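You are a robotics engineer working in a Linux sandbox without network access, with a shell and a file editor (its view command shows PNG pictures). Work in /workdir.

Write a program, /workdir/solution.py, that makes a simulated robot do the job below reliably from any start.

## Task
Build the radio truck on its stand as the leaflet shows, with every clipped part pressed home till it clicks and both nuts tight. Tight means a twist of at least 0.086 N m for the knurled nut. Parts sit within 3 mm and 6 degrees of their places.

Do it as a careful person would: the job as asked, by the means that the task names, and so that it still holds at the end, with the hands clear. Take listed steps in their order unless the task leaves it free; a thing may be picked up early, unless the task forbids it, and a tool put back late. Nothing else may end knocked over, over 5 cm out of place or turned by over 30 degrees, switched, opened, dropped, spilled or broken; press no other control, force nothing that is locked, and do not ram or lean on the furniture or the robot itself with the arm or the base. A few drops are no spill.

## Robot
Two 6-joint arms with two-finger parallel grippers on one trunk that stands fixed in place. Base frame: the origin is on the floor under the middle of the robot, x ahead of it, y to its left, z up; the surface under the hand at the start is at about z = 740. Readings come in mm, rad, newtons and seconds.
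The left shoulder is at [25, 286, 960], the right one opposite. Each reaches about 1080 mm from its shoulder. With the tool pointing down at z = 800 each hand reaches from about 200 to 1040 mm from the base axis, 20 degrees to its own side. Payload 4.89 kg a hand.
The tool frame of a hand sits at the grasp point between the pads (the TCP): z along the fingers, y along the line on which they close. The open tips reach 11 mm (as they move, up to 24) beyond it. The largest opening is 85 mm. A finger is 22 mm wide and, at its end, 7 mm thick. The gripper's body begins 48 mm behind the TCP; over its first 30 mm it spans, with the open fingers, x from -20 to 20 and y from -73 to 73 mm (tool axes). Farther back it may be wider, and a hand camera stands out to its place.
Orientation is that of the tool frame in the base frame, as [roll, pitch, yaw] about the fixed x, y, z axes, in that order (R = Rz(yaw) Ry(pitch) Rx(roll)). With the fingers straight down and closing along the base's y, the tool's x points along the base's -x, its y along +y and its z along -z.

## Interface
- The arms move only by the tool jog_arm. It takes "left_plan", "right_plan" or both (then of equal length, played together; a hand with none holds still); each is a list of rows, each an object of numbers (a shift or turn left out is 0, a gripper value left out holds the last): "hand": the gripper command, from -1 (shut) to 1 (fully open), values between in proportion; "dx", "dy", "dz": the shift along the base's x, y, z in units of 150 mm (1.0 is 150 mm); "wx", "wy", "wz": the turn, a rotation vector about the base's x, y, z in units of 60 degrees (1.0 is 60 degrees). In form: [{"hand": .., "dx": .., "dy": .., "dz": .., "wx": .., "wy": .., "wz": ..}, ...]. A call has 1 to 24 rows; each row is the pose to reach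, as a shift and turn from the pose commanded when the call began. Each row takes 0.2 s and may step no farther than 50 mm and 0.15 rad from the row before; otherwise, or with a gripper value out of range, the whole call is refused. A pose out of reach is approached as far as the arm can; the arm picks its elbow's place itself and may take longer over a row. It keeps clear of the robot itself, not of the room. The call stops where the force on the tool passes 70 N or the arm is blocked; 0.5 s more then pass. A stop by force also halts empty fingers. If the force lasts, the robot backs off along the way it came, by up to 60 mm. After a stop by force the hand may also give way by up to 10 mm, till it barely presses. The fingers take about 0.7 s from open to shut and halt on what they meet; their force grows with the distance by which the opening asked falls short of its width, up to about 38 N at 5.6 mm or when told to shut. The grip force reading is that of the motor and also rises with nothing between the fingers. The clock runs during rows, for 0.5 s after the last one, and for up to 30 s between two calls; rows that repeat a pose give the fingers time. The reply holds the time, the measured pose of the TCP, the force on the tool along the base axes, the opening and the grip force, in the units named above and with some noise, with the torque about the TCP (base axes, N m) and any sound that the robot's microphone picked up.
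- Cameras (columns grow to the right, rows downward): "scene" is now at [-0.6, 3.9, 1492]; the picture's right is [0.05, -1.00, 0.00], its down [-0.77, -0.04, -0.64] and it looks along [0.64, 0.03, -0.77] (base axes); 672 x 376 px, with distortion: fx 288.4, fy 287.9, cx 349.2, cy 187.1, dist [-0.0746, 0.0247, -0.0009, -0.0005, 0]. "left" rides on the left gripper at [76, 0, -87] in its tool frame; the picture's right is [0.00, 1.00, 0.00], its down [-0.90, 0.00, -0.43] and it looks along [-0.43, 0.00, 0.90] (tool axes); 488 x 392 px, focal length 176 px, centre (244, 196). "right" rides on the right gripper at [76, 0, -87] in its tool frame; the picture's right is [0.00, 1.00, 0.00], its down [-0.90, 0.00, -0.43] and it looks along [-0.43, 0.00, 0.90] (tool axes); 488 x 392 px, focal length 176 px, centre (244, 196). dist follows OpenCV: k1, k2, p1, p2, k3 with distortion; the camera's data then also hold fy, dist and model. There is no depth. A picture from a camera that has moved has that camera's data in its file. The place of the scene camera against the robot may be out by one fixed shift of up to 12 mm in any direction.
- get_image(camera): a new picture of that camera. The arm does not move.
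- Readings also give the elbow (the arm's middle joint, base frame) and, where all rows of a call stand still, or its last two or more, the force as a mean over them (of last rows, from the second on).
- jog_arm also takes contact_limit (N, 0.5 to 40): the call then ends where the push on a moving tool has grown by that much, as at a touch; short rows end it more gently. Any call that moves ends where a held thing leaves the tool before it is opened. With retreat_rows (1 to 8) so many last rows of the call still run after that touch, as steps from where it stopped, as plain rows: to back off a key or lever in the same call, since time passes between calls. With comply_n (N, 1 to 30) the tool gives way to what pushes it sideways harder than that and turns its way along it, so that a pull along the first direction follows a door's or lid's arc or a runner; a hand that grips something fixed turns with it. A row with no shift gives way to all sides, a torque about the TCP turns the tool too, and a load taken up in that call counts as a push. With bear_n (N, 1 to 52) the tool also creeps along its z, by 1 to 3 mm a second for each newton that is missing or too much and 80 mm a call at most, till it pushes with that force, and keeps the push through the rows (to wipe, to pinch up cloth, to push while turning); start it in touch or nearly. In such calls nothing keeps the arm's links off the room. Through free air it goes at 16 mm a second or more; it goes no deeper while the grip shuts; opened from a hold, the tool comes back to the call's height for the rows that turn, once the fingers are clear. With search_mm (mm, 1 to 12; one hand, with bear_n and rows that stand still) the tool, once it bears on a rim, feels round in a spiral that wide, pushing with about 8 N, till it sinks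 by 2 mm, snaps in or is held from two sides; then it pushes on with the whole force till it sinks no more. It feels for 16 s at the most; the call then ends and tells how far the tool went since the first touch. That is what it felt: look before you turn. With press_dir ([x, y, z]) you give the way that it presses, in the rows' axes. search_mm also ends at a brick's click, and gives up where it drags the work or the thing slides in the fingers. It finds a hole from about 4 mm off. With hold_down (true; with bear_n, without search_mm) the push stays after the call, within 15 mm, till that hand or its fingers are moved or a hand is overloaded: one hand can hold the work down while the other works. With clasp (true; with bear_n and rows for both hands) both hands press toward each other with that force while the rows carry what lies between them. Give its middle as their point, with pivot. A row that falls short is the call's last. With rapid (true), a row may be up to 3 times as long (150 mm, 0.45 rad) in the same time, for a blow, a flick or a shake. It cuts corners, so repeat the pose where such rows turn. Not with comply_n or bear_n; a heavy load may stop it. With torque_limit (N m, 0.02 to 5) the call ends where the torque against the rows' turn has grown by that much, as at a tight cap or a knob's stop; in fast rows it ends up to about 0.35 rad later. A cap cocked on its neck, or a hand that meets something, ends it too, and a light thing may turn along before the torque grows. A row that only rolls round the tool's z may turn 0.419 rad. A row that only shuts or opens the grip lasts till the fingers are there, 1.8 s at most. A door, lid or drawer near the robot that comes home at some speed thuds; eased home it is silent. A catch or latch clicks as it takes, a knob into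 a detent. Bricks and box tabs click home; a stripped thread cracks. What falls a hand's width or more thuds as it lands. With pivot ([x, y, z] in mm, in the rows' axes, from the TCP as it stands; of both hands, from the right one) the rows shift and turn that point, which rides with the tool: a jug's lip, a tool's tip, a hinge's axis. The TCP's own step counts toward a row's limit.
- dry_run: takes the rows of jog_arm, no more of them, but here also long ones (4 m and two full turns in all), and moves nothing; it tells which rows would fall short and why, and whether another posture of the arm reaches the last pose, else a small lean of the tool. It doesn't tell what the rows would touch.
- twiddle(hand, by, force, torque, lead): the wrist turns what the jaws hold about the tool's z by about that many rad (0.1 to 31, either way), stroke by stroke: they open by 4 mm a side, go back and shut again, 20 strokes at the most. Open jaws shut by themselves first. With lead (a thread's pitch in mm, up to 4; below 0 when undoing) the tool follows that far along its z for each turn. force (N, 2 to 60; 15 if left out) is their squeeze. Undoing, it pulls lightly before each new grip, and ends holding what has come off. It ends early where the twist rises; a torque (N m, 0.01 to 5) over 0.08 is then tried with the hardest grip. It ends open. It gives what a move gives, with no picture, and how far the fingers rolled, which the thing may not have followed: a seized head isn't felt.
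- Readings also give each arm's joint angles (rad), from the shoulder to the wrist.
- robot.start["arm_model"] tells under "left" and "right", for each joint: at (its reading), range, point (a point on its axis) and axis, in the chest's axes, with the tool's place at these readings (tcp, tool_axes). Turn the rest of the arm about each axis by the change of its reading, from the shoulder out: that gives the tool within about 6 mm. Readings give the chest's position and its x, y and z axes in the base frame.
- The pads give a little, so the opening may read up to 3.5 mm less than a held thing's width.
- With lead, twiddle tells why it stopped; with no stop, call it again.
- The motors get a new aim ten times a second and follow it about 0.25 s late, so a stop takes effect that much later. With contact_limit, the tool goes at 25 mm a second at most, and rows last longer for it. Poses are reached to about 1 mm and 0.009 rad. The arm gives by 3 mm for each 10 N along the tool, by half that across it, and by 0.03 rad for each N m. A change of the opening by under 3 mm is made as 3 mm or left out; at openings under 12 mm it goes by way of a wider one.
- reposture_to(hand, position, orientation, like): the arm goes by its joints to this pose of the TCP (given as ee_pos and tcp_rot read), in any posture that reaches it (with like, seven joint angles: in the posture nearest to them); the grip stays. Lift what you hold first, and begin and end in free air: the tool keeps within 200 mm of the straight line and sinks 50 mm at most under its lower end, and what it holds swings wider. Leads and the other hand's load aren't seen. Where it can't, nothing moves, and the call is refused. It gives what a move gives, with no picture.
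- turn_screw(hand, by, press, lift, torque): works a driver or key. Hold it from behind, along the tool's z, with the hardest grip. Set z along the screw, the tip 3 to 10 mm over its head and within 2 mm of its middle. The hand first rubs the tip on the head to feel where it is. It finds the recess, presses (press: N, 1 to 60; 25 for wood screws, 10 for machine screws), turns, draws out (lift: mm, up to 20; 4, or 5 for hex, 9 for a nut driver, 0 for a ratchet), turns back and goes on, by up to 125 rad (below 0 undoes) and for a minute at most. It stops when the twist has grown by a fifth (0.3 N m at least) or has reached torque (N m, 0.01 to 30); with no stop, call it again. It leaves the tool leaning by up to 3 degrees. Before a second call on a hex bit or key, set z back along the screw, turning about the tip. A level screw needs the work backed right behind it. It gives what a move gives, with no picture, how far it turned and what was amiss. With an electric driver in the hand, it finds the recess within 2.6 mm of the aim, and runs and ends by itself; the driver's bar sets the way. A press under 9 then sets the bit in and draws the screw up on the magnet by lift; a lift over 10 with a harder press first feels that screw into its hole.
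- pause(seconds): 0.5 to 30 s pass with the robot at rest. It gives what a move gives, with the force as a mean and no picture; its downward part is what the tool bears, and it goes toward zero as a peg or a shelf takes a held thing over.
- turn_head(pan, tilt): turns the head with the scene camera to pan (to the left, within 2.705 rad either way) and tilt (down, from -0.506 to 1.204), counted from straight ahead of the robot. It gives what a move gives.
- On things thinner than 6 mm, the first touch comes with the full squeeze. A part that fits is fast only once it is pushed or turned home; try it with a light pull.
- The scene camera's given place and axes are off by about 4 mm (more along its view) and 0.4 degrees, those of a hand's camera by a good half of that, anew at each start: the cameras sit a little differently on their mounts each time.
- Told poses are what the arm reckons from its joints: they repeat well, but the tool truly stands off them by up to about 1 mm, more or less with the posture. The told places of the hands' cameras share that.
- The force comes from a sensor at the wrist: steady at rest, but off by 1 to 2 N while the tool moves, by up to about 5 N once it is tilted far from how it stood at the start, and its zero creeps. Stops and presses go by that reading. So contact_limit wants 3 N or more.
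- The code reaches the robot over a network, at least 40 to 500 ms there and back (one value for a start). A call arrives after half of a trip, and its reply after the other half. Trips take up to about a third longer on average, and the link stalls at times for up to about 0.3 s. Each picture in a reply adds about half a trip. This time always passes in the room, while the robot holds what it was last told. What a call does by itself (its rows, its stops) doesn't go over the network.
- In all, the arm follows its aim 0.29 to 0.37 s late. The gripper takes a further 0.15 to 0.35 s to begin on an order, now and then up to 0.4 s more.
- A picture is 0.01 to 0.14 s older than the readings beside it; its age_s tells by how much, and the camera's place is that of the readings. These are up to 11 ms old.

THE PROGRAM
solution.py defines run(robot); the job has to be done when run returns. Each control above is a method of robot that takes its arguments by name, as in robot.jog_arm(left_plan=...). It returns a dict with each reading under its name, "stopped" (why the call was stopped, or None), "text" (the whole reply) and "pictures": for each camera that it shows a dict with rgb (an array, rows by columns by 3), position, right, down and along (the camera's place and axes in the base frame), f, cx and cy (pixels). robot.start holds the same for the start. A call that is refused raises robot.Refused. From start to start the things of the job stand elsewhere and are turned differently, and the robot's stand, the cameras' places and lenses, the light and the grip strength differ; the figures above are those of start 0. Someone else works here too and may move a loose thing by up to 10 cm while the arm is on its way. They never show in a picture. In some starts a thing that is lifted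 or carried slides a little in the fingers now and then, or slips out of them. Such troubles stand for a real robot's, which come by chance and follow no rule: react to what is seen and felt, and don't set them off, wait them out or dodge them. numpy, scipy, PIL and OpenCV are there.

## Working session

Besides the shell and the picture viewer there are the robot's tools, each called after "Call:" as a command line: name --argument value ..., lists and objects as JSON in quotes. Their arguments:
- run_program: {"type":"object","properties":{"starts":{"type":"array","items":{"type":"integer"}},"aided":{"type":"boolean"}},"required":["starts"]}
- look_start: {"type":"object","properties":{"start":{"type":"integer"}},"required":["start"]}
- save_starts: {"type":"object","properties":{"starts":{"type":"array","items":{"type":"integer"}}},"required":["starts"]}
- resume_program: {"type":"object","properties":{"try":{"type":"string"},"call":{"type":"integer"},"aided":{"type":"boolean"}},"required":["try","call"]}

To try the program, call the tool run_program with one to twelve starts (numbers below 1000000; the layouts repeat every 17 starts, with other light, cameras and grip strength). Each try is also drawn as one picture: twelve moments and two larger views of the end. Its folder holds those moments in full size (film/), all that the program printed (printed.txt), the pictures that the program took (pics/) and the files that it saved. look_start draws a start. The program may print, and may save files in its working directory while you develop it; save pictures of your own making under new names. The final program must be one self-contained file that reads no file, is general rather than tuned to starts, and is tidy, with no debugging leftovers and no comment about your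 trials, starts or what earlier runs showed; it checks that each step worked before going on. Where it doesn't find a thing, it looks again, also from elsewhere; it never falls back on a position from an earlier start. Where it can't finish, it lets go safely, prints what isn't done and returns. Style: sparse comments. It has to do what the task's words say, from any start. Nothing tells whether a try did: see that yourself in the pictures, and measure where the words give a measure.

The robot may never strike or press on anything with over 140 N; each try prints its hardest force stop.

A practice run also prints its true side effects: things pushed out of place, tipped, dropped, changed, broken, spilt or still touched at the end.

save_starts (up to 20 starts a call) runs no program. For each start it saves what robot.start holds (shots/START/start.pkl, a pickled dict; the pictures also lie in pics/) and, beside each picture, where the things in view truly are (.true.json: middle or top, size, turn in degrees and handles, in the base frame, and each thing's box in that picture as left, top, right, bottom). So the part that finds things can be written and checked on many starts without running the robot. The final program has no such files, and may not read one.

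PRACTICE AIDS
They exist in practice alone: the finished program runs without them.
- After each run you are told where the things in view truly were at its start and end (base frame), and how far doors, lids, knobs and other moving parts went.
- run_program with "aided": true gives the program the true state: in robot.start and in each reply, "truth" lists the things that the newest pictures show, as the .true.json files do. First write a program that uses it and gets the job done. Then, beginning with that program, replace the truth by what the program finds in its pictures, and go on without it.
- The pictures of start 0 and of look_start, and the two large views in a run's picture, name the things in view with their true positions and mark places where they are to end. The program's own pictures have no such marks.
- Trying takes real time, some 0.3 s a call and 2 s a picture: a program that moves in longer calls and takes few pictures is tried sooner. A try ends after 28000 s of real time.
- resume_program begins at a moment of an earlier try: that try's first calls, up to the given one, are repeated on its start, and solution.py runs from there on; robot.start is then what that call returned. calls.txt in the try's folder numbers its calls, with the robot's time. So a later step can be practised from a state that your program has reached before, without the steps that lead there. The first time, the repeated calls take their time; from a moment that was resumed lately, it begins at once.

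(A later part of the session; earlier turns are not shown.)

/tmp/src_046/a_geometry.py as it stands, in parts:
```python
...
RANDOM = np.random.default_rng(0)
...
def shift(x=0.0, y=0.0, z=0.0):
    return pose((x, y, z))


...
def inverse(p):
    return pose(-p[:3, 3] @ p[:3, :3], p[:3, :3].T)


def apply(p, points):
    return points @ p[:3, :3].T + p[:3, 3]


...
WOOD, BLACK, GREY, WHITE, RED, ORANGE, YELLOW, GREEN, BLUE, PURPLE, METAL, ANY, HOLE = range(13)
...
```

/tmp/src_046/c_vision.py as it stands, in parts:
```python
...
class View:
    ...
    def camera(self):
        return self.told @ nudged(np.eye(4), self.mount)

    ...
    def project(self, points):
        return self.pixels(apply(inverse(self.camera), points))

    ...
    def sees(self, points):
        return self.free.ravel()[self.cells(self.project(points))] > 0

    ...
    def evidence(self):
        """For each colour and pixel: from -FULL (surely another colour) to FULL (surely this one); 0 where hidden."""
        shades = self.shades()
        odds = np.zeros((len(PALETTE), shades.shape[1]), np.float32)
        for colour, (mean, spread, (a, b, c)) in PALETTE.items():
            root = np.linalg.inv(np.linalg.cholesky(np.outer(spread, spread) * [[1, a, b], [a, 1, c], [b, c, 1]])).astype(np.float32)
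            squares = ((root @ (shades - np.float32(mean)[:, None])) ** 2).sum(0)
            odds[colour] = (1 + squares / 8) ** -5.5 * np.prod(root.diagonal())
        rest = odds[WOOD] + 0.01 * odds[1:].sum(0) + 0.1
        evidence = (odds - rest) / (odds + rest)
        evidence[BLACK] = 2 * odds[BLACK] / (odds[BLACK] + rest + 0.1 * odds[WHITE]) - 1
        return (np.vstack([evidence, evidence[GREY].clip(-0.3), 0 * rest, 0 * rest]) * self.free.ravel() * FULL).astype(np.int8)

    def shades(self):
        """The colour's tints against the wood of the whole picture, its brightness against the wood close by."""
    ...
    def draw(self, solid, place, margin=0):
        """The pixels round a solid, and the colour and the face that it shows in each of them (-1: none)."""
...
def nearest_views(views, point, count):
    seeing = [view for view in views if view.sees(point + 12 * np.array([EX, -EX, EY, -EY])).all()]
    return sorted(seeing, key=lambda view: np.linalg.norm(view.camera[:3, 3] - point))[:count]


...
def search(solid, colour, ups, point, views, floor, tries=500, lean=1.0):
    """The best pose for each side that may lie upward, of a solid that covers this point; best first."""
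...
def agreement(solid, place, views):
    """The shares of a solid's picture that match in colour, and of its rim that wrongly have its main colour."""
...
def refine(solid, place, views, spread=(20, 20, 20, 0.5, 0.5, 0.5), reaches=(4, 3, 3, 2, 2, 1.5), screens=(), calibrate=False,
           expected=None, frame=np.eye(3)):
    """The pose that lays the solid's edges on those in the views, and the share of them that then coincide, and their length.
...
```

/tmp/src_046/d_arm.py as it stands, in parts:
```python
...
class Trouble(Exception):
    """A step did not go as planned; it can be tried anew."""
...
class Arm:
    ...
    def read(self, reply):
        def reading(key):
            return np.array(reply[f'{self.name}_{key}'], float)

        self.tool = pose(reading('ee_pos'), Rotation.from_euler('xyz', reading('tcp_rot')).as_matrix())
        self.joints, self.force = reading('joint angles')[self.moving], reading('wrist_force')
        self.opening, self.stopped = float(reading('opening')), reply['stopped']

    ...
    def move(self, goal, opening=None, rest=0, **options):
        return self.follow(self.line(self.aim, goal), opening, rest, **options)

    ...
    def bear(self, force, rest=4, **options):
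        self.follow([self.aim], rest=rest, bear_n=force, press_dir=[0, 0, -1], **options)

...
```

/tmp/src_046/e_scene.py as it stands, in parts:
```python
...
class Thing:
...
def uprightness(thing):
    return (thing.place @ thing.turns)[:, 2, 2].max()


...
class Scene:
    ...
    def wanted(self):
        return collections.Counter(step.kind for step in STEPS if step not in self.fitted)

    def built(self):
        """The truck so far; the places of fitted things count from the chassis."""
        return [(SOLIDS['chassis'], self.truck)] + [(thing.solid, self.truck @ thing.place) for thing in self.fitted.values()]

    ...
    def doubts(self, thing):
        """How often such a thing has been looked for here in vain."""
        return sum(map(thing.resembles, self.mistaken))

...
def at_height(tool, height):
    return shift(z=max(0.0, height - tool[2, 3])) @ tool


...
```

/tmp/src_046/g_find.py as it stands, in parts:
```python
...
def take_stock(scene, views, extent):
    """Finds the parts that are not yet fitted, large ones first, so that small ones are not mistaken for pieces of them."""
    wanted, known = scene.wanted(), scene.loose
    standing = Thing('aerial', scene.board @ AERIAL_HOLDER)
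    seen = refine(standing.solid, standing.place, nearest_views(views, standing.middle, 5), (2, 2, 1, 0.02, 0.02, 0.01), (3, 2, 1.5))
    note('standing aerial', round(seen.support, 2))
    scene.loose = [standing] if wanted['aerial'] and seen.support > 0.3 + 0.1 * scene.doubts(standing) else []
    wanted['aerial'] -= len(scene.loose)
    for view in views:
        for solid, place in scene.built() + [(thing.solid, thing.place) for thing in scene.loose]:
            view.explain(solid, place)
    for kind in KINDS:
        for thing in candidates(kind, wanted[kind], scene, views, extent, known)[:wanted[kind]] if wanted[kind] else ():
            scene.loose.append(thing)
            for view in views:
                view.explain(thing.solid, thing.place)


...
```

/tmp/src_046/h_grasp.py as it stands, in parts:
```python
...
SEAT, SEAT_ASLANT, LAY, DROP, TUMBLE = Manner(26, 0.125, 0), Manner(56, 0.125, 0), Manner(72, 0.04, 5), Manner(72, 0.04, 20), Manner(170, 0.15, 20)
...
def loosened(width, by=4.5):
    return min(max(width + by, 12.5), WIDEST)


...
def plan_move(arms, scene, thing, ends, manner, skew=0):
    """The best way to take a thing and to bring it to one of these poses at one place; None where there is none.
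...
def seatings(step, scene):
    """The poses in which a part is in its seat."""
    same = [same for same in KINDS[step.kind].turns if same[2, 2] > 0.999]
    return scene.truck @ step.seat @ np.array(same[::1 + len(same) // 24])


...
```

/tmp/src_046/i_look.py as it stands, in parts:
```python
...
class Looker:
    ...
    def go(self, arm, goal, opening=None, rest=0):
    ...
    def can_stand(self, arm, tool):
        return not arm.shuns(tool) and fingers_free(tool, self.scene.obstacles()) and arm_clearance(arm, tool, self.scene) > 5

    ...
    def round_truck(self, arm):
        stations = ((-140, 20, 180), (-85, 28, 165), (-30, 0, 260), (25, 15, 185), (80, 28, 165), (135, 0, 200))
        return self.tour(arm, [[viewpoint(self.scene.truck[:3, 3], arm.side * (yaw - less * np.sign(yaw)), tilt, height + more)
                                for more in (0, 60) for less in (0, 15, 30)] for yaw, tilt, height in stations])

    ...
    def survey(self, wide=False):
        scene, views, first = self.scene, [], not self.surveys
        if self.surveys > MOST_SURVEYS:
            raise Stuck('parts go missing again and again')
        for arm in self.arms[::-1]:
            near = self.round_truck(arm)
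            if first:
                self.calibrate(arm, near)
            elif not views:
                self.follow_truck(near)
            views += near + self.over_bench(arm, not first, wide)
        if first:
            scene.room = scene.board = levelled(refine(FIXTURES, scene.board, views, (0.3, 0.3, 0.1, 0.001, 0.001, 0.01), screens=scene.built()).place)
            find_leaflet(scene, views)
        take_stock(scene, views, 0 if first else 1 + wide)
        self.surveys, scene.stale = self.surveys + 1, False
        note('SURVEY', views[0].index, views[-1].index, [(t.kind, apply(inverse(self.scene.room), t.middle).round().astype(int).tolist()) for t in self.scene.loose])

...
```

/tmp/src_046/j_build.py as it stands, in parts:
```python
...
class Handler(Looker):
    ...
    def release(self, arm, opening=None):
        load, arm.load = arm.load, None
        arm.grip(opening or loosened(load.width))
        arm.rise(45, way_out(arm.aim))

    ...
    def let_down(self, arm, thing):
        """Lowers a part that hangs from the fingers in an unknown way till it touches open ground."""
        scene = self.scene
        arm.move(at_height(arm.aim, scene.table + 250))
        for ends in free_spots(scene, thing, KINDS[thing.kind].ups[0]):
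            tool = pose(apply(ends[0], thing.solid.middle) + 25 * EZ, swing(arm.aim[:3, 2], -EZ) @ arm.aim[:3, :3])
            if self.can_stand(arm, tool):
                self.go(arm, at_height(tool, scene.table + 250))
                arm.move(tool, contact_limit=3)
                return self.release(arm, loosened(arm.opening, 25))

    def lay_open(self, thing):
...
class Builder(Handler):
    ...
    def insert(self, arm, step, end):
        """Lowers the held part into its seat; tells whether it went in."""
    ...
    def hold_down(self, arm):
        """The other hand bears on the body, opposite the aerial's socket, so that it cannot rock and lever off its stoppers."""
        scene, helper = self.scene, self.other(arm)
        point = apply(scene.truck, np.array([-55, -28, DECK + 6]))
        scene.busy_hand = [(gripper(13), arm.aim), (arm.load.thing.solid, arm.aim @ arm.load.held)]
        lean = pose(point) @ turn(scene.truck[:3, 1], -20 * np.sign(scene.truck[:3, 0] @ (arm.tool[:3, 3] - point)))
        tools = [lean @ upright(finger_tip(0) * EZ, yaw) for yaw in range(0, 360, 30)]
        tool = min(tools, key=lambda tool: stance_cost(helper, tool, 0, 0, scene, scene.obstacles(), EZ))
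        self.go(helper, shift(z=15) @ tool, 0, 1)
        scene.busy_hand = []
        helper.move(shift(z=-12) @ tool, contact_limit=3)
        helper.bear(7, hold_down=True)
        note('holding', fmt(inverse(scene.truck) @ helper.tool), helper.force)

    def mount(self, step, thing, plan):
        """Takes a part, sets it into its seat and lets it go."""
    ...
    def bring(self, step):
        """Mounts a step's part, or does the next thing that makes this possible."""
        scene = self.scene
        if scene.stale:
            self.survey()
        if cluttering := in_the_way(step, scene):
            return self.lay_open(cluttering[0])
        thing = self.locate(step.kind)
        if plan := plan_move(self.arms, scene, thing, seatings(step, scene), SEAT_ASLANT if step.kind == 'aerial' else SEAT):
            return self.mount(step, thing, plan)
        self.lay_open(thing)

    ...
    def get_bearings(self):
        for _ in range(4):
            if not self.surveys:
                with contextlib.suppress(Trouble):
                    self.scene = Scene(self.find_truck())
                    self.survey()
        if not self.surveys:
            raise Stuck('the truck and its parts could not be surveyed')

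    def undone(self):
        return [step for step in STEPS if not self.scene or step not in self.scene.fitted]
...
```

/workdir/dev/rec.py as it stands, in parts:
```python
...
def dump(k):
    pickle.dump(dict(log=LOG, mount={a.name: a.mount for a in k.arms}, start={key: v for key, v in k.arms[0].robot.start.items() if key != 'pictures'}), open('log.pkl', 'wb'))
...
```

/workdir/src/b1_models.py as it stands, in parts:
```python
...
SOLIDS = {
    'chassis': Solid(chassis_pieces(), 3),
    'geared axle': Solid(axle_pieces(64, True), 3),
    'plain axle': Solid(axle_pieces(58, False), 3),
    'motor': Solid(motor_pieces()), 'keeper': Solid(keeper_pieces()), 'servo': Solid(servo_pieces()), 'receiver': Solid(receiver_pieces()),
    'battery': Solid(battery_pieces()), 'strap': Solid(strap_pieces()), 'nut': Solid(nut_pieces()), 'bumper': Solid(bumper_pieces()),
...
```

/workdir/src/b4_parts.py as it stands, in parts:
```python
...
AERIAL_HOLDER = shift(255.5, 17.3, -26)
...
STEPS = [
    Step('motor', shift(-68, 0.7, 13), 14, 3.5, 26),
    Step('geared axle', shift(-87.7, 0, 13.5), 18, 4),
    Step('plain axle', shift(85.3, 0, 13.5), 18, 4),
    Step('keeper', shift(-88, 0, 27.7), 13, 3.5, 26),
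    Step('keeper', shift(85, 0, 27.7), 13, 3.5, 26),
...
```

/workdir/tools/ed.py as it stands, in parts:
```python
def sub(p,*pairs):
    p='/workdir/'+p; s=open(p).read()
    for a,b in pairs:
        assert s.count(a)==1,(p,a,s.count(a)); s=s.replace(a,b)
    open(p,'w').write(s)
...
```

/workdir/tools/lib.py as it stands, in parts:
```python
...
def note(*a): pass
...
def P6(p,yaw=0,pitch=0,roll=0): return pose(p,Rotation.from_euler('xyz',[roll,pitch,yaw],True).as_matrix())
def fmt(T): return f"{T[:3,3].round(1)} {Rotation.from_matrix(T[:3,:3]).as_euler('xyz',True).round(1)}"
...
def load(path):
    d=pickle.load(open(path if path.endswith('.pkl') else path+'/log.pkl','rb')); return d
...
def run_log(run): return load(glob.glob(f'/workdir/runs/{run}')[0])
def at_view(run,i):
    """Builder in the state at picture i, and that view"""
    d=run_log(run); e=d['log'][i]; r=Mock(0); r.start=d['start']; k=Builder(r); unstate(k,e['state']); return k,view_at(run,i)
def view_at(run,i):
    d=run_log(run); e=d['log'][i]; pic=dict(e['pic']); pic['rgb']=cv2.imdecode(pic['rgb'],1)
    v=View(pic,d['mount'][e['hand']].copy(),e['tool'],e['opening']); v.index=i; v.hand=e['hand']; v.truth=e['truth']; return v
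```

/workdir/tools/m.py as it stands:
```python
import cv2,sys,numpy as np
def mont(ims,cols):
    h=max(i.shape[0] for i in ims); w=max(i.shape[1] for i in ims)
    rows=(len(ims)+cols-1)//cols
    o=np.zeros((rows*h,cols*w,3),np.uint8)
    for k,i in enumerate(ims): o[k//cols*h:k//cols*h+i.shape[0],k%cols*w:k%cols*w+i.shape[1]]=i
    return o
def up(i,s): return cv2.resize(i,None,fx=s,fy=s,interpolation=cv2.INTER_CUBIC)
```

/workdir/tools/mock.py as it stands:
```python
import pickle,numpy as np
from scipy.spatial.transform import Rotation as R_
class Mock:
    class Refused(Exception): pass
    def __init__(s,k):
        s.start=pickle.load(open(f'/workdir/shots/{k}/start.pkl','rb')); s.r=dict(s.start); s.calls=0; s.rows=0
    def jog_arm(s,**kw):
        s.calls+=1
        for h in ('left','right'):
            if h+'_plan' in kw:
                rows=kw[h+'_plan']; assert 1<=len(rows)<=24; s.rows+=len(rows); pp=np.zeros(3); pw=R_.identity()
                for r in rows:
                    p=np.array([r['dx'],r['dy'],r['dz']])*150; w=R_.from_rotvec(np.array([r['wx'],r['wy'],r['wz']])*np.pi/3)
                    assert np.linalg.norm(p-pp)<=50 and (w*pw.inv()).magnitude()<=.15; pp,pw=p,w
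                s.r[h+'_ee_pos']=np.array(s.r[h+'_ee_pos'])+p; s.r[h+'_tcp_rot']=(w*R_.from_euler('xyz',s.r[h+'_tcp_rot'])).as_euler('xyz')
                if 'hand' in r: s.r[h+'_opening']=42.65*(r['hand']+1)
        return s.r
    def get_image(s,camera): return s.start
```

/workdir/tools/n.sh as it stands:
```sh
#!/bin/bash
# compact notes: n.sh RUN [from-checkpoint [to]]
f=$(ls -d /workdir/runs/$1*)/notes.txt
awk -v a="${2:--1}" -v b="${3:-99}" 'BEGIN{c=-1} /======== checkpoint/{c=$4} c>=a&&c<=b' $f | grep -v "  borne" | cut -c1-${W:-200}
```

View /workdir/v/a.png

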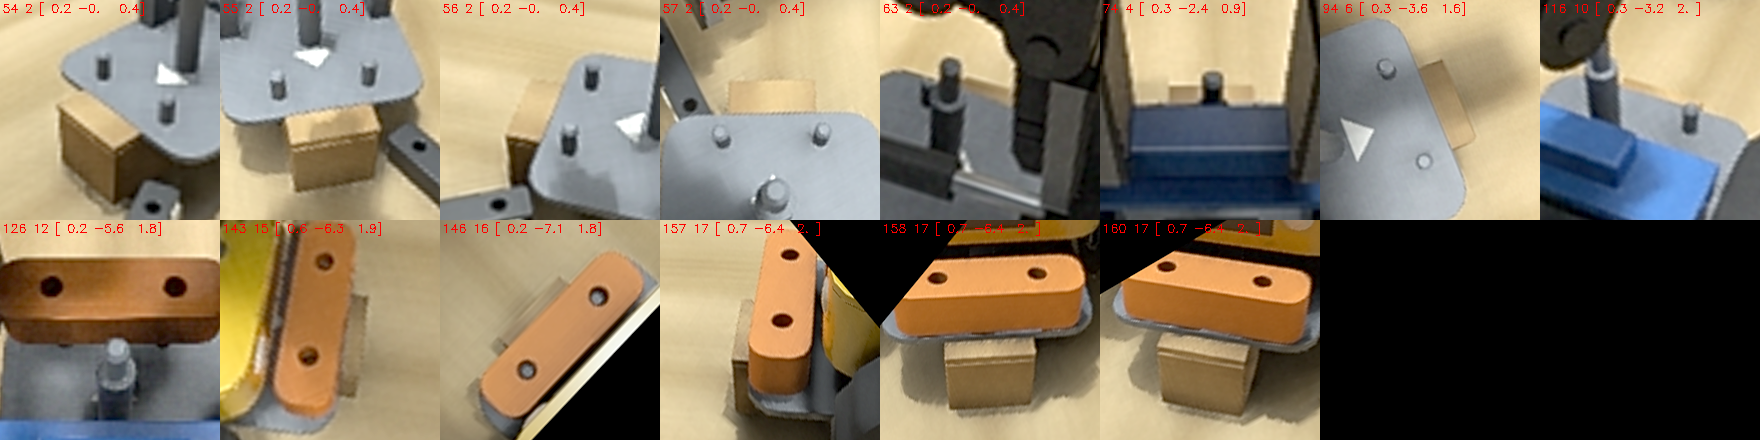

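```bash
cd /workdir; W=200 tools/n.sh 047_start217 0 3 | cut -c1-200; sed -n '120,135p;218,232p' runs/047_start217/calls.txt | cut -c1-200
```

```text
[88] ======== checkpoint 0 motor cpu 71
[97] examine motor [28, 29, 30] [-420.3 20.3 -14.6] [-0. 0. 56.3] s0.66 m0.73 moved 1.1
[97] -- mount motor left [5. 0. 17.4] [180. 0. 180.] 42 11.3
[101] hover 31 [0.1 -0.4 -0. 0. -0. 0.1] s0.61 l94 [0.8 0. ]
[104] gripped 41.6 42 [-0.3 0. -0.2] [-0.8 -1.3 0.2]
[108] held 32 motor [-0. 0.1 0.6 0.5 -0.1 -0. ] s0.63 l102 [0.7 0.9] first 0.00
[108] truck [0.3 0.1 0.1 -0. 0. -0. ] s0.63 l522
[110] touch [-0.3 -0.1 0.4] [-1.4 -0.3 4.8]
[111] borne 11 [-63. 0.4 30.8] [179.7 -0.1 179.8] [-3. 0.1 12.4]
[112] borne 14 [-63. 0.5 30.8] [179.7 -0.1 179.8] [-3. 0.3 12.3]
[113] borne 17 [-63. 0.6 30.6] [179.9 -0.1 179.8] [-4.3 0.6 18.2]
[114] borne 20 [-62.9 0.6 30.6] [179.9 -0.1 179.8] [-4.6 0.8 18.6]
[115] borne 23 [-62.8 0.9 30.8] [-180. -0.1 179.8] [-5. 1.1 22.4]
[116] borne 26 [-62.8 1. 30.8] [-180. -0.1 179.8] [-5.9 1. 24.6]
[124] > jog_arm {'contact_limit': 4}  | heard: snap
[124] fingertips [0. 0. -0.7] [-0.2 -1.5 1.8]
[126] ======== checkpoint 1 geared axle cpu 83
[136] examine strap [33, 34, 35] [-119.4 74.2 -26.8] [-0. 0. -148.9] s0.74 m0.67 moved 1.2
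[136] -- lay open strap left [0. 0. 29.] [180. 0. 0.] 7 2.0
[140] hover 36 [0.2 0. -0.1 0. 0.1 0.2] s0.83 l116 [0.8 0. ]
[143] gripped 8.0 7 [-0. 0. -0.3] [0.3 -0.9 0.4]
[147] held 37 strap [0. -0.1 -0.1 -0.1 0.3 -0.2] s0.72 l79 [0.8 0. ] first 0.00
[149] put [-120. -186. -40.5] [0. 0. -30.] [-0. -0.1 0.3] [0. -0.7 0.3]
[161] examine stopper [38, 39, 40] [-141.8 -79.9 -19.5] [-0. 0. 41.3] s0.84 m0.57 moved 1.5
[161] -- lay open stopper left [0. 0. 21.5] [180. 0. 0.] 13.4 2.0
[165] hover 41 [0.4 -0.2 0. -0. -0. -0. ] s0.85 l20 [0.7 0. ]
[168] gripped 13.6 13.4 [-0.3 0. 0.1] [0.1 0. 0.2]
[172] held 42 stopper [-0.1 -0. -0.5 0. -0.5 0. ] s0.89 l14 [0.4 0. ] first 0.00
[174] put [-216. -198. -33.8] [-0. 0. -60.] [-0.5 0.6 0.7] [-1.2 -0.5 2.7]
[186] examine stopper [43, 44, 45] [-31.8 -67. -19.4] [-0. 0. -146.9] s0.83 m0.57 moved 0.5
[186] -- lay open stopper left [0. 0. 21.5] [180. 0. 0.] 13.4 2.1
[190] hover 46 [0.2 -0. 0. 0. 0. -0. ] s0.82 l20 [0.6 0. ]
[193] gripped 14.0 13.4 [0.3 0. -0. ] [0.5 -0.2 0.7]
[197] held 47 stopper [0.2 -0. -0.2 -0. -0.1 0. ] s0.77 l14 [0.7 0. ] first 0.00
[199] put [60. -186. -33.8] [0. 0. -120.] [0.3 0.5 0.9] [-0.2 0. 0.9]
[211] examine geared axle [48, 49, 50] [-224.2 92.3 3.1] [-0. 0. 0.] s0.57 m0.75 moved 0.2
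[211] rival plain axle s0.42 m0.55 l799 -4.5
[211] -- mount geared axle left [0. -51.6 40.1] [180. 0. 180.] 24.700000000000003 2.3
[216] hover 51 [0.4 0.5 0.3 -0. -0.1 0.1] s0.57 l317 [0.8 0. ]
[219] gripped 24.0 24.700000000000003 [-0. 0. -0.2] [0.1 -0.5 0.8]
[223] held 52 geared axle [0.4 0.1 -0.7 0.4 -2.1 0.3] s0.54 l265 [0.8 0.2] first 0.00
[223] truck [0. 0.2 -0. -0. 0. 0. ] s0.69 l339
[225] touch [0.5 0. 0.6] [-0.8 -0.2 5.9]
[229] seated geared axle 53 [-0.5 -0. 0.8 -0.3 0.9 0.1] s0.57 l276 set()
[229] ======== checkpoint 2 plain axle cpu 114
[242] examine lamp bar [54, 55, 56] [161.7 35.6 -20.9] [0. -0. 117.1] s0.75 m0.52 moved 3.0
[242] -- lay open lamp bar right [0.5 0. 21.5] [180. 0. 90.] 12 5.3
[246] hover 57 [-0.5 0.2 0. -0. 0. -0.2] s0.84 l60 [0.7 0.1]
[249] gripped 12.0 12 [-0.2 -0. -0.5] [1.2 0. 0.5]
[253] held 58 lamp bar [-0.4 0.1 0.5 0.1 0.2 0. ] s0.81 l48 [0.8 0. ] first 0.00
[255] put [240.3 101.6 -20.5] [0. 0. 120.] [0.1 -0.2 -0.3] [0.7 -0.2 0.3]
[270] examine plain axle [59, 60, 61] [-309.3 92.6 3.3] [-0. -0. -180.] s0.55 m0.77 moved 0.3
[270] -- mount plain axle left [0. -48.6 40.4] [180. 0. 180.] 18.700000000000003 2.2
[274] hover 62 [-0.2 -0.2 0.4 0. 0. -0. ] s0.48 l287 [0.8 0.1]
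[277] gripped 18.0 18.700000000000003 [0.3 0. -0.3] [-0.2 -0.2 0.9]
[282] held 63 plain axle [-0.1 0.1 -0.8 0.2 -1. 0. ] s0.55 l254 [0.8 0.3] first 0.00
[282] truck [-0.8 -0.8 0.3 -0. -0. 0.4] s0.43 l581
[284] touch [0.4 -0.2 2.4] [-0.8 0. 4.6]
[288] seated plain axle 64 [0.9 -0.9 1.8 -0.3 0.6 -0.4] s0.56 l247 set()
[288] ======== checkpoint 3 keeper cpu 126
[298] examine keeper [65, 66, 67] [-396.4 109.9 -15.4] [0. -0. -136.8] s0.66 m0.94 moved 0.5
[298] rival battery s0.36 m0.31 l239 -5.5
[298] -- mount keeper left [0. 0. 27.6] [180. 0. 180.] 32 1.9
[303] hover 68 [0. -0.2 -0. -0. 0. 0.4] s0.69 l129 [0.9 0. ]
[306] gripped 32.0 32 [0.4 0. -0. ] [0. -0.9 0.9]
[310] held 69 keeper [-0.1 0.1 -0.3 -0.2 1.3 0.2] s0.72 l103 [0.3 0.1] first 0.00
[310] truck [0.8 -1.6 0.2 -0. -0. -0.4] s0.53 l710
[312] touch [0.4 0.2 1.1] [-1.5 0.2 6.6]
[313] borne 11 [-88.5 0.3 55.9] [179.8 1.3 -179.9] [-0.1 0.1 10.3]
[314] borne 14 [-88.4 0.4 55.9] [179.8 1.3 -179.9] [-0.5 0.4 12.5]
[315] > jog_arm {'bear_n': 17}  | heard: snap
[315] borne 17 [-88.2 0.5 54.9] [179.9 1.2 -179.9] [-3.5 0.8 17.2]
120 239.3 s jog_arm
121 239.6 s dry_run
122 243.3 s jog_arm
123 244.6 s jog_arm
124 246.3 s jog_arm
125 248.2 s jog_arm
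126 249.4 s jog_arm
127 251.6 s jog_arm
128 251.9 s dry_run
129 256.0 s jog_arm
130 256.3 s get_image
131 256.7 s dry_run
132 260.7 s jog_arm
133 261.0 s get_image
134 261.4 s dry_run
135 266.7 s jog_arm
218 429.7 s jog_arm
219 431.2 s jog_arm
220 432.5 s jog_arm
221 432.8 s dry_run
222 435.7 s jog_arm
223 435.9 s get_image
224 438.6 s jog_arm
225 442.0 s jog_arm
226 443.9 s jog_arm
227 445.4 s jog_arm
228 446.7 s jog_arm
229 446.9 s get_image
230 449.4 s jog_arm
231 449.7 s dry_run
232 453.2 s jog_arm
```

```bash
cd /workdir; cat > /tmp/drift.py <<'E'
import re,glob,numpy as np
for f in sorted(glob.glob('/workdir/runs/04[0-7]_*/notes.txt')+glob.glob('/workdir/runs/03[0-9]_*/notes.txt')):
    tot=np.zeros(6); n=0; mx=0
    for l in open(f):
        m=re.match(r'\[\d+\] (?:followed )?truck \[(.*?)\] s?([\d.]+)',l)
        if m and float(m[2])>0.35:
            tot+=np.array(m[1].split(),float); n+=1; mx=max(mx,abs(tot[1]))
    if n>12: print(f.split('/')[3],n,tot[[0,1,2,5]].round(1),round(mx,1))
E
tools/py /tmp/drift.py; cat start0/pics/000_scene.true.json 2>/dev/null | head -c 1500; ls start0/pics
```

```text
030_start102 19 [-0.   0.5  0.8  0.5] 1.0
030_start103 19 [ 0.9  0.3  0.8 -0.2] 0.8
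030_start104 20 [1.1 0.4 0.4 0.1] 1.1
030_start106 19 [-0.4 -0.3  0.8  0.3] 1.0
030_start107 14 [-0.3  0.8  1.2 -0. ] 2.6
030_start108 19 [0.2 0.2 0.8 0.8] 0.7
030_start109 16 [-0.   0.   0.4  0.6] 0.6
030_start111 19 [ 1.4 -0.1  0.4  0.7] 0.9
035_start107 19 [0.7 0.7 0.7 0.3] 1.4
035_start110 20 [-0.5  0.2  0.   0.3] 1.0
035_start112 20 [0.4 0.  0.7 0.4] 0.9
035_start113 20 [-0.3 -0.2  0.1  0.3] 0.7
035_start115 23 [0.9 0.7 1.5 0.6] 1.2
035_start116 19 [ 1.2 -0.2  0.4  0.4] 0.6
035_start117 19 [ 0.7 -0.4 -0.1  0.7] 1.1
035_start122 14 [-25.2 -12.2   3.3   0.8] 13.1
038_start110 19 [0.4 0.7 1.  0.8] 1.0
038_start114 19 [ 0.3  0.2  0.5 -0.2] 0.9
038_start118 19 [0.4 0.6 0.8 0.4] 0.8
038_start119 21 [0.1 0.5 0.2 0.8] 1.1
038_start121 14 [-0.6 -1.   1.7 -0.6] 1.8
038_start122 21 [ 0.4  0.5  0.1 -0.2] 1.1
038_start123 13 [-0.  -0.2  0.8  0.2] 0.8
038_start125 19 [0.5 0.6 0.9 0.4] 1.0
038_start126 19 [ 1.2 -0.9  0.4  0.5] 0.9
038_start128 21 [ 0.6  0.7 -0.3  0.2] 1.1
042_start120 20 [ 1.  -0.8  0.7 -0.4] 1.0
042_start124 19 [ 0.4 -0.3  0.9  0.4] 0.9
043_start127 19 [ 1.1 -1.2  0.4  0.6] 1.7
043_start129 19 [0.3 0.1 0.8 0.2] 1.0
043_start130 20 [-0.1  0.2  0.8  1. ] 0.5
043_start131 21 [ 0.6 -0.8  1.7 -0.3] 0.9
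043_start132 19 [ 0.3 -0.6  1.   0.7] 0.6
043_start133 21 [ 0.1 -0.4  0.2 -0.8] 1.6
043_start134 29 [ 0.5 -0.4  0.2 -0.2] 0.9
043_start135 19 [ 0.9 -0.2  1.1  0.6] 0.5
043_start139 18 [ 1.3  0.1  1.  -0.1] 0.8
043_start140 21 [0.2 1.  1.  0.3] 1.0
043_start143 20 [1.  0.5 0.7 0.2] 0.6
044_start200 19 [-0.6  0.1  0.9  0.6] 0.7
044_start201 23 [ 0.5  0.1  0.3 -0.3] 1.1
044_start202 21 [-0.4 -0.2 -0.   0.5] 1.4
044_start203 19 [ 1.8 -0.2  1.6  0.7] 0.7
044_start204 20 [-0.1  0.   0.4  0.2] 0.9
044_start205 21 [1.  0.7 1.2 0.6] 1.2
044_start206 21 [1.5 1.2 1.2 0.2] 2.2
044_start207 21 [ 0.6 -0.6  1.   0.4] 1.7
044_start208 22 [-0.3  0.6  0.3  0.2] 0.7
044_start209 20 [ 0.7 -0.6  0.3  0.1] 0.9
044_start210 21 [ 0.8 -1.1  0.6  0.8] 1.1
044_start211 21 [ 1.  -1.1  1.   0.2] 1.1
046_start301 20 [ 0.2  0.6 -0.1  1. ] 1.9
046_start305 20 [ 0.5 -0.3  0.8  0.9] 0.7
046_start310 22 [ 0.  -1.  -0.4  0.4] 1.2
046_start314 20 [ 0.8 -0.4  0.2  0.5] 1.1
047_start212 24 [-1.1 -0.1 -2.   0.3] 0.7
047_start213 19 [ 0.3  0.5 -0.1  0.3] 0.7
047_start214 19 [-0.5 -0.5  0.1  0.3] 1.0
047_start215 20 [-0.1 -0.3  0.7  0.4] 0.8
047_start216 21 [0.3 0.3 0.9 0.4] 0.9
047_start217 20 [ 0.8 -6.2  1.8  0.1] 6.8
047_start218 19 [ 0.7 -0.2  1.5 -0. ] 0.7
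047_start219 19 [-0.9 -1.   1.2  0.1] 1.0
047_start220 19 [-1.2 -0.4  0.3 -0.3] 0.6
047_start221 21 [-0.3 -0.   0.8  0.2] 1.1
047_start222 18 [-0.3  0.   0.2 -0.3] 1.0
047_start223 23 [ 1.3 -0.9  0.9  0.2] 1.4
000_left.json
000_left.png
000_right.json
000_right.png
000_scene.json
000_scene.png
```

```bash
cd /workdir; cat > /tmp/orange.py <<'E'
exec(open('/workdir/tools/lib.py').read())
import re
rows=[];wood=[]
solid=SOLIDS['bumper']
for path in sorted(glob.glob('/workdir/runs/047_*')+glob.glob('/workdir/runs/044_*')):
    run=path.split('/')[-1]; run_log.cache_clear()
    m=re.search(r'SURVEY (\d+) (\d+)',open(path+'/notes.txt').read()); a,b=int(m[1]),int(m[2])
    k,_=at_view(run,b+1); sc=k.scene
    views=[view_at(run,i) for i in range(a,b+1)]
    items=[t for t in sc.loose if t.kind=='bumper']
    line=[]
    for t in items:
        near=nearest_views(views,t.middle,5)
        fit=refine(solid,t.place,near,(3,3,1,.02,.02,.1))
        if fit.support<.4: line.append('--'); continue
        line.append(round(agreement(solid,fit.place,near[:4])[0],2))
        for v in near:
            cells,colours,faces=v.draw(solid,fit.place,10)
            m=cv2.erode((colours==ORANGE).astype(np.uint8),np.ones((3,3)))>0
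            m&=v.free.ravel()[cells]>0
            sh=v.shades(); rgb=v.rgb.reshape(-1,3)
            rows.append(np.c_[rgb[cells[m]],sh[:,cells[m]].T,np.full(m.sum(),int(run[-3:]))])
    for v in views[::3]:
        sh=v.shades(); rgb=v.rgb.reshape(-1,3)
        P=apply(sc.board,np.c_[RANDOM.uniform(-450,450,3000),RANDOM.uniform(-300,170,3000),np.full(3000,-30)])
        P=P[v.sees(P)&(np.linalg.norm(P-v.camera[:3,3],axis=1)<400)]
        for s,pl in sc.built()+[(t.solid,t.place) for t in sc.loose]:
            P=P[np.linalg.norm(P-apply(pl,s.middle),axis=1)>s.radius*1.5+20]
        c=v.cells(v.project(P)); wood.append(np.c_[rgb[c],sh[:,c].T,np.full(len(c),int(run[-3:]))])
    print(run,line,flush=True)
pickle.dump((np.vstack(rows),np.vstack(wood)),open('/tmp/orange.pkl','wb'))
E
(timeout 500 tools/py /tmp/orange.py > /tmp/orange.out 2>&1 &) ; cat > /tmp/d222.py <<'E'
exec(open('/workdir/tools/lib.py').read())
k,v=at_view('047_start222',198); sc=k.scene
thing=[t for t in sc.loose if t.kind=='aerial'][0]; step=STEPS[16]
print(fmt(sc.truck),[len(a.balked) for a in k.arms],[(t.kind,apply(inverse(sc.room),t.middle).round()) for t in sc.loose])
for arm in k.arms:
    p=plan_move([arm],sc,thing,seatings(step,sc),SEAT_ASLANT); print(arm.name,p and (fmt(p.grasp.tool),p.cost,p.opening))
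E
tools/py /tmp/d222.py
```

```text
[633.3 -10.5 781.3] [  0.    0.1 -90.6] [0, 0] [('aerial', array([256.,  17.,  36.])), ('spoiler', array([380.,   8., -10.])), ('lamp bar', array([ 139., -141.,  -24.]))]
left ('[-5.6  0.  43.7] [180. -15.   0.]', np.float64(8.243512695849198), 22.2)
right ('[-5.6  0.  43.7] [180. -15.   0.]', np.float64(6.349964358610555), 22.2)
```

```bash
cd /workdir; cat >> /tmp/d222.py <<'E'
p=plan_move(k.arms,sc,thing,seatings(step,sc),SEAT_ASLANT); print(p.arm.name,p and (fmt(p.grasp.tool),p.cost,p.opening))
E
tools/py /tmp/d222.py; sleep 45; cat /tmp/orange.out
```

```text
[633.3 -10.5 781.3] [  0.    0.1 -90.6] [0, 0] [('aerial', array([256.,  17.,  36.])), ('spoiler', array([380.,   8., -10.])), ('lamp bar', array([ 139., -141.,  -24.]))]
left ('[-5.6  0.  43.7] [180. -15.   0.]', np.float64(8.243512695849198), 22.2)
right ('[-5.6  0.  43.7] [180. -15.   0.]', np.float64(6.349964358610555), 22.2)
left ('[-5.6  0.  43.7] [180. -15.   0.]', np.float64(8.940344206092531), 22.2)
044_start200 [0.85, 0.93]
044_start201 [0.93, 0.87]
044_start202 [0.9, 0.93]
044_start203 [0.91, 0.92]
044_start204 [0.94, 0.9]
044_start205 [0.89, 0.82]
044_start206 [0.88, 0.78]
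044_start207 [0.94, 0.78]
044_start208 [0.89, 0.93]
044_start209 [0.91, 0.89]
044_start210 [0.91, 0.74]
044_start211 [0.81, 0.88]
047_start212 [0.82, 0.47]
047_start213 [0.91, 0.89]
047_start214 [0.89, 0.86]
047_start215 [0.86, 0.3]
047_start216 [0.93, 0.94]
047_start217 [0.86, 0.92]
047_start218 [0.93, 0.92]
047_start219 [0.89, -0.01]
047_start220 [0.94, 0.91]
047_start221 [0.92, 0.89]
047_start222 [0.91, 0.79]
047_start223 [0.69, 0.17]
```

```bash
cd /workdir; cat > /tmp/o2.py <<'E'
import pickle,numpy as np,cv2
o,w=pickle.load(open('/tmp/orange.pkl','rb'))
np.set_printoptions(precision=2,suppress=True,linewidth=170)
print(len(o),len(w))
for lo,hi in ((0,100),(100,160),(160,200),(200,225),(225,240),(240,250),(250,256)):
    for name,d in (('orange',o),('wood  ',w)):
        s=d[(d[:,0]>=lo)&(d[:,0]<hi)]
        if len(s)>20: print(lo,name,len(s),'rg',np.percentile(s[:,3],[5,25,50,75,95]),'gb',np.percentile(s[:,4],[5,25,50,75,95]),'br',np.percentile(s[:,5],[5,50,95]))
ims=[]
for lo,hi in ((0,200),(200,235),(235,250),(250,256)):
    im=np.full((450,450,3),255,np.uint8)
    for d,col in ((w,(255,0,0)),(o,(0,0,255))):
        s=d[(d[:,0]>=lo)&(d[:,0]<hi)]; s=s[np.random.permutation(len(s))[:4000]]
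        for p in s: cv2.circle(im,(int((p[3]+.2)*500),int(450-(p[4]+.25)*500)),1,col,-1)
    for t in np.arange(-.2,.7,.1): cv2.line(im,(int((t+.2)*500),0),(int((t+.2)*500),450),(0,0,0) if abs(t)<.01 else (200,200,200)); cv2.line(im,(0,int(450-(t+.25)*500)),(450,int(450-(t+.25)*500)),(0,0,0) if abs(t)<.01 else (200,200,200))
    cv2.putText(im,f'R {lo}-{hi}',(5,15),0,.5,(0,0,0)); ims.append(im)
cv2.imwrite('/workdir/v/a.png',np.hstack(ims))
E
tools/py /tmp/o2.py
```

```text
157486 26411
0 orange 31049 rg [0.35 0.42 0.46 0.52 0.61] gb [0.26 0.47 0.59 0.68 0.85] br [-1.42 -0.88 -0.05]
0 wood   4095 rg [-0.04 -0.02 -0.01  0.01  0.08] gb [-0.09 -0.04  0.01  0.04  0.11] br [-0.34 -0.03  0.07]
100 orange 40419 rg [0.33 0.38 0.4  0.43 0.49] gb [0.22 0.32 0.41 0.52 0.69] br [-0.82 -0.11  0.25]
100 wood   13312 rg [-0.05 -0.03 -0.01  0.01  0.05] gb [-0.07 -0.03 -0.01  0.02  0.05] br [-0.07  0.01  0.11]
160 orange 21066 rg [0.3  0.35 0.38 0.4  0.43] gb [0.2  0.27 0.34 0.42 0.54] br [-0.39 -0.03  0.21]
160 wood   7654 rg [-0.05 -0.04 -0.02 -0.    0.03] gb [-0.06 -0.03 -0.01  0.01  0.04] br [-0.03  0.01  0.1 ]
200 orange 23388 rg [0.28 0.31 0.34 0.36 0.39] gb [0.21 0.27 0.32 0.39 0.49] br [-0.13  0.03  0.17]
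200 wood   954 rg [-0.05 -0.03 -0.01  0.01  0.05] gb [-0.06 -0.03 -0.01  0.01  0.04] br [-0.04  0.01  0.13]
225 orange 18302 rg [0.24 0.31 0.33 0.35 0.39] gb [0.2  0.27 0.31 0.36 0.48] br [-0.07  0.04  0.16]
225 wood   308 rg [-0.04 -0.03 -0.02 -0.    0.03] gb [-0.07 -0.05 -0.03 -0.01  0.01] br [-0.02  0.02  0.13]
240 orange 7961 rg [0.17 0.26 0.31 0.34 0.37] gb [0.11 0.22 0.29 0.35 0.48] br [-0.08  0.05  0.22]
240 wood   52 rg [-0.04 -0.03 -0.01  0.    0.02] gb [-0.09 -0.06 -0.04 -0.03 -0.01] br [-0.    0.05  0.18]
250 orange 15301 rg [0.06 0.14 0.21 0.27 0.34] gb [0.1  0.19 0.26 0.33 0.45] br [-0.11  0.06  0.18]
250 wood   36 rg [-0.14 -0.11 -0.05 -0.01 -0.  ] gb [-0.07 -0.06 -0.05 -0.03 -0.01] br [0.01 0.06 0.2 ]
```

View /workdir/v/a.png

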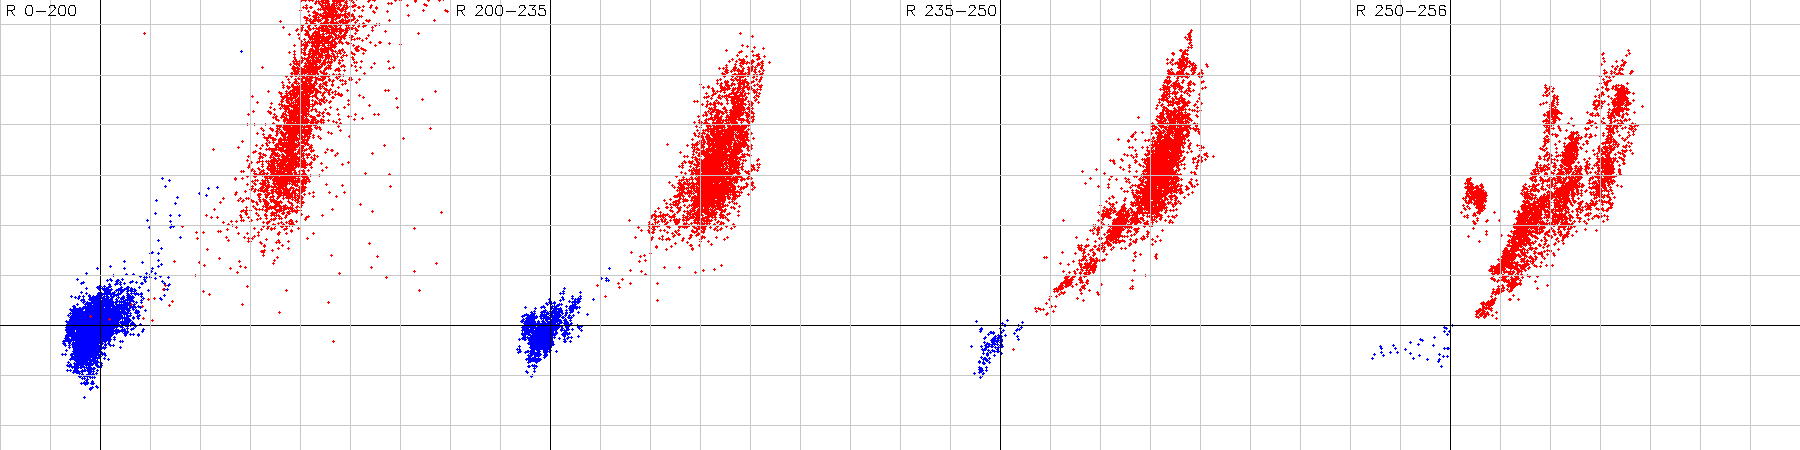

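```bash
cd /workdir; cp -r src /tmp/src_047; tools/py - <<'E'
import sys; sys.path.insert(0,'tools')
from ed import *
sub('src/c_vision.py',("""        return (np.vstack([evidence, evidence[GREY]""","""        # In glare, orange pales almost to the tint of the wood.
        pale = (self.rgb[..., 0].ravel() > 232) & (shades[0] > 0.02) & (abs(shades[1] - 0.25) < 0.25)
        evidence[ORANGE, pale] = np.maximum(evidence[ORANGE, pale], np.tanh(15 * (shades[:2, pale].sum(0) - 0.12)))
        return (np.vstack([evidence, evidence[GREY]"""))
sub('src/e_scene.py',("""    def built(self):""","""    def aerial_stands(self):
        \"\"\"The aerial as it would stand in its holder or, let go too soon, in its socket.\"\"\"
        sockets = [self.truck @ step.seat for step in STEPS if step.kind == 'aerial' and step.kind in self.fallen]
        return [Thing('aerial', place) for place in [self.board @ AERIAL_HOLDER] + sockets if self.wanted()['aerial']]

    def built(self):"""))
sub('src/g_find.py',("""    standing = Thing('aerial', scene.board @ AERIAL_HOLDER)
    seen = refine(standing.solid, standing.place, nearest_views(views, standing.middle, 5), (2, 2, 1, 0.02, 0.02, 0.01), (3, 2, 1.5))
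    note('standing aerial', round(seen.support, 2))
    scene.loose = [standing] if wanted['aerial'] and seen.support > 0.3 + 0.1 * scene.doubts(standing) else []
""","""    seen = {thing: refine(thing.solid, thing.place, nearest_views(views, thing.middle, 5), (2, 2, 1, 0.02, 0.02, 0.01), (3, 2, 1.5)).support
            for thing in scene.aerial_stands()}
    note('standing aerial', np.round(list(seen.values()), 2))
    scene.loose = sorted((thing for thing in seen if seen[thing] > 0.3 + 0.1 * scene.doubts(thing)), key=seen.get)[-1:]
"""))
sub('src/i_look.py',("""        for arm in self.arms[::-1]:
            near = self.round_truck(arm)""","""        if 'aerial' in scene.fallen:
            scene.loose = [thing for thing in scene.loose if thing.kind != 'aerial' or uprightness(thing) < 0.9] + scene.aerial_stands()
        for arm in self.arms[::-1]:
            near = self.round_truck(arm)"""))
sub('src/j_build.py',("""            if self.can_stand(arm, tool):
                self.go(arm, at_height(tool, scene.table + 250))
                arm.move(tool, contact_limit=3)
                return self.release(arm, loosened(arm.opening, 25))
""","""            if self.can_stand(arm, shift(z=20) @ tool):
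                self.go(arm, at_height(tool, scene.table + 250))
                arm.move(tool, contact_limit=3)
                return self.release(arm, loosened(arm.opening, 25))
        raise Trouble(f'there is no open ground for the {thing.kind}')
"""),
("""        self.go(helper, shift(z=15) @ tool, 0, 1)
        scene.busy_hand = []
        helper.move(shift(z=-12) @ tool, contact_limit=3)
        helper.bear(7, hold_down=True)
        note('holding', fmt(inverse(scene.truck) @ helper.tool), helper.force)
""","""        with contextlib.suppress(Trouble):
            self.go(helper, shift(z=15) @ tool, 0, 1)
            helper.move(shift(z=-12) @ tool, contact_limit=3)
            helper.bear(7, hold_down=True)
        scene.busy_hand = []
        note('holding', fmt(inverse(scene.truck) @ helper.tool), helper.force)
"""),
("""        \"\"\"The other hand bears on the body, opposite the aerial's socket, so that it cannot rock and lever off its stoppers.\"\"\"""",
 """        \"\"\"If it has room, the other hand bears on the body opposite the aerial's socket, so that it cannot rock and lever off its stoppers.\"\"\""""),
("""        if plan := plan_move(self.arms, scene, thing, seatings(step, scene), SEAT_ASLANT if step.kind == 'aerial' else SEAT):
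            return self.mount(step, thing, plan)
""","""        # The aerial is best left to the right hand, since the left one is to hold the body down.
        for arms, manner in [([arm], SEAT_ASLANT) for arm in self.arms[::-1]] if step.kind == 'aerial' else [(self.arms, SEAT)]:
            if plan := plan_move(arms, scene, thing, seatings(step, scene), manner):
                return self.mount(step, thing, plan)
"""))
E
cat > /tmp/all_agree.py <<'E'
exec(open('/workdir/tools/lib.py').read())
import re
res=collections.defaultdict(list)
for path in sorted(glob.glob('/workdir/runs/047_*')+glob.glob('/workdir/runs/044_*')):
    run=path.split('/')[-1]; run_log.cache_clear()
    m=re.search(r'SURVEY (\d+) (\d+)',open(path+'/notes.txt').read()); a,b=int(m[1]),int(m[2])
    k,_=at_view(run,b+1); sc=k.scene
    views=[view_at(run,i) for i in range(a,b+1)]
    for t in sc.loose:
        near=nearest_views(views,t.middle,4)
        res[t.kind].append((round(agreement(t.solid,t.place,near)[0],2),int(run[-3:])))
for kind,v in res.items(): print(kind,sorted(v)[:7],np.median([a for a,_ in v]))
E
tools/py /tmp/all_agree.py; tools/py /tmp/d212.py | sed -n 3,4p
```

```text
aerial [(-0.59, 212), (-0.59, 221), (-0.51, 211), (-0.51, 214), (-0.5, 219), (-0.44, 206), (-0.43, 208)] -0.395
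body [(0.51, 212), (0.6, 219), (0.63, 202), (0.63, 218), (0.64, 201), (0.64, 206), (0.65, 213)] 0.71
geared axle [(0.46, 213), (0.51, 211), (0.57, 215), (0.62, 222), (0.63, 219), (0.65, 202), (0.66, 200)] 0.715
plain axle [(0.57, 219), (0.58, 212), (0.65, 208), (0.66, 213), (0.67, 215), (0.69, 200), (0.69, 216)] 0.73
spoiler [(0.7, 209), (0.77, 215), (0.8, 220), (0.83, 203), (0.84, 211), (0.86, 205), (0.86, 222)] 0.88
battery [(0.69, 212), (0.78, 208), (0.79, 214), (0.8, 205), (0.81, 200), (0.81, 222), (0.82, 202)] 0.83
keeper [(0.7, 212), (0.76, 220), (0.77, 203), (0.84, 201), (0.85, 218), (0.86, 204), (0.87, 202)] 0.915
bumper [(0.75, 210), (0.78, 206), (0.78, 223), (0.81, 212), (0.81, 222), (0.82, 215), (0.83, 211)] 0.9
servo [(0.65, 207), (0.71, 212), (0.74, 216), (0.83, 204), (0.83, 219), (0.84, 206), (0.85, 221)] 0.885
receiver [(0.76, 200), (0.78, 216), (0.78, 217), (0.81, 208), (0.82, 214), (0.83, 207), (0.83, 220)] 0.87
motor [(0.25, 214), (0.53, 212), (0.54, 200), (0.58, 203), (0.58, 216), (0.58, 220), (0.59, 215)] 0.63
strap [(0.66, 209), (0.66, 212), (0.67, 205), (0.68, 208), (0.69, 200), (0.69, 211), (0.69, 215)] 0.715
lamp bar [(0.36, 202), (0.39, 219), (0.46, 212), (0.47, 222), (0.52, 201), (0.52, 205), (0.53, 217)] 0.625
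nut [(0.6, 214), (0.64, 213), (0.67, 207), (0.71, 205), (0.71, 223), (0.73, 216), (0.74, 200)] 0.845
stopper [(0.22, 211), (0.39, 221), (0.46, 212), (0.46, 212), (0.47, 210), (0.48, 219), (0.49, 206)] 0.635
[array([188.,  96., -18.]), array([152.,  99., -18.]), array([  41., -183.,  -32.]), array([   8., -183.,  -32.]), array([  -4., -345.,  -32.]), array([  14., -342.,  -32.]), array([ 479., -276.,  -32.]), array([ 296., -114.,  -18.]), array([ 428., -282.,  -32.]), array([ 479., -315.,  -32.])]
(0.08962409638554217, 0.0)
```

```bash
cd /workdir; cat > /tmp/d212b.py <<'E'
exec(open('/workdir/tools/lib.py').read())
run='047_start212*'
for a,b,ext in ((112,141,1),(146,175,1),(231,260,1),(264,304,2),(399,428,1),(432,472,2)):
    k,_=at_view(run,b); sc=k.scene
    views=[view_at(run,i) for i in range(a,b+1)]
    sc.loose=[t for t in sc.loose if t.kind!='bumper']; sc.mistaken=[]
    take_stock(sc,views,ext)
    print(a,[(t.kind,apply(inverse(sc.room),t.middle).round().astype(int).tolist()) for t in sc.loose if t.kind=='bumper'])
    T=sc.room@P6((24,-186,-32.5),-90); near=nearest_views(views,T[:3,3],4)
    print('   ',agreement(SOLIDS['bumper'],T,near),refine(SOLIDS['bumper'],T,near,(2,2,.5,.01,.01,.05)).support,refine(SOLIDS['bumper'],shift(-40,60)@T,near,(2,2,.5,.01,.01,.05)).support)
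run='047_start222*'
k,_=at_view(run,199); sc=k.scene; print(sc.fallen)
views=[view_at(run,i) for i in range(199,204)]
def note(*a): print(*a)
take_stock(sc,views,1); print([(t.kind,apply(inverse(sc.room),t.middle).round().astype(int).tolist()) for t in sc.loose])
E
tools/py /tmp/d212b.py
```

```text
112 [('bumper', [169, 97, -18]), ('bumper', [24, -184, -31])]
    (-0.1283301204819277, 0.0) 0.5647625045379648 0.04598789168068071
146 [('bumper', [170, 97, -18]), ('bumper', [25, -186, -31])]
    (-0.01969278399618957, 0.0) 0.5223641312892362 0.036998565621853406
231 [('bumper', [170, 97, -18]), ('bumper', [25, -184, -30])]
    (-0.014792112140650985, 0.0) 0.5366730779712791 0.041618822853781524
264 [('bumper', [170, 97, -17]), ('bumper', [24, -184, -30])]
    (-0.0856657018813314, 0.0) 0.5158726321511138 0.04015041641278633
399 [('bumper', [25, -185, -31])]
    (-0.024732102656461055, 0.0) 0.545727280241049 0.036944258891245266
432 [('bumper', [24, -185, -32])]
    (-0.16725424601132272, 0.0) 0.530943977459792 0.04631641930671939
{'aerial'}
standing aerial [0.1 0.5]
[('aerial', [68, 27, 105]), ('spoiler', [381, 11, -9]), ('lamp bar', [139, -143, -26])]
```

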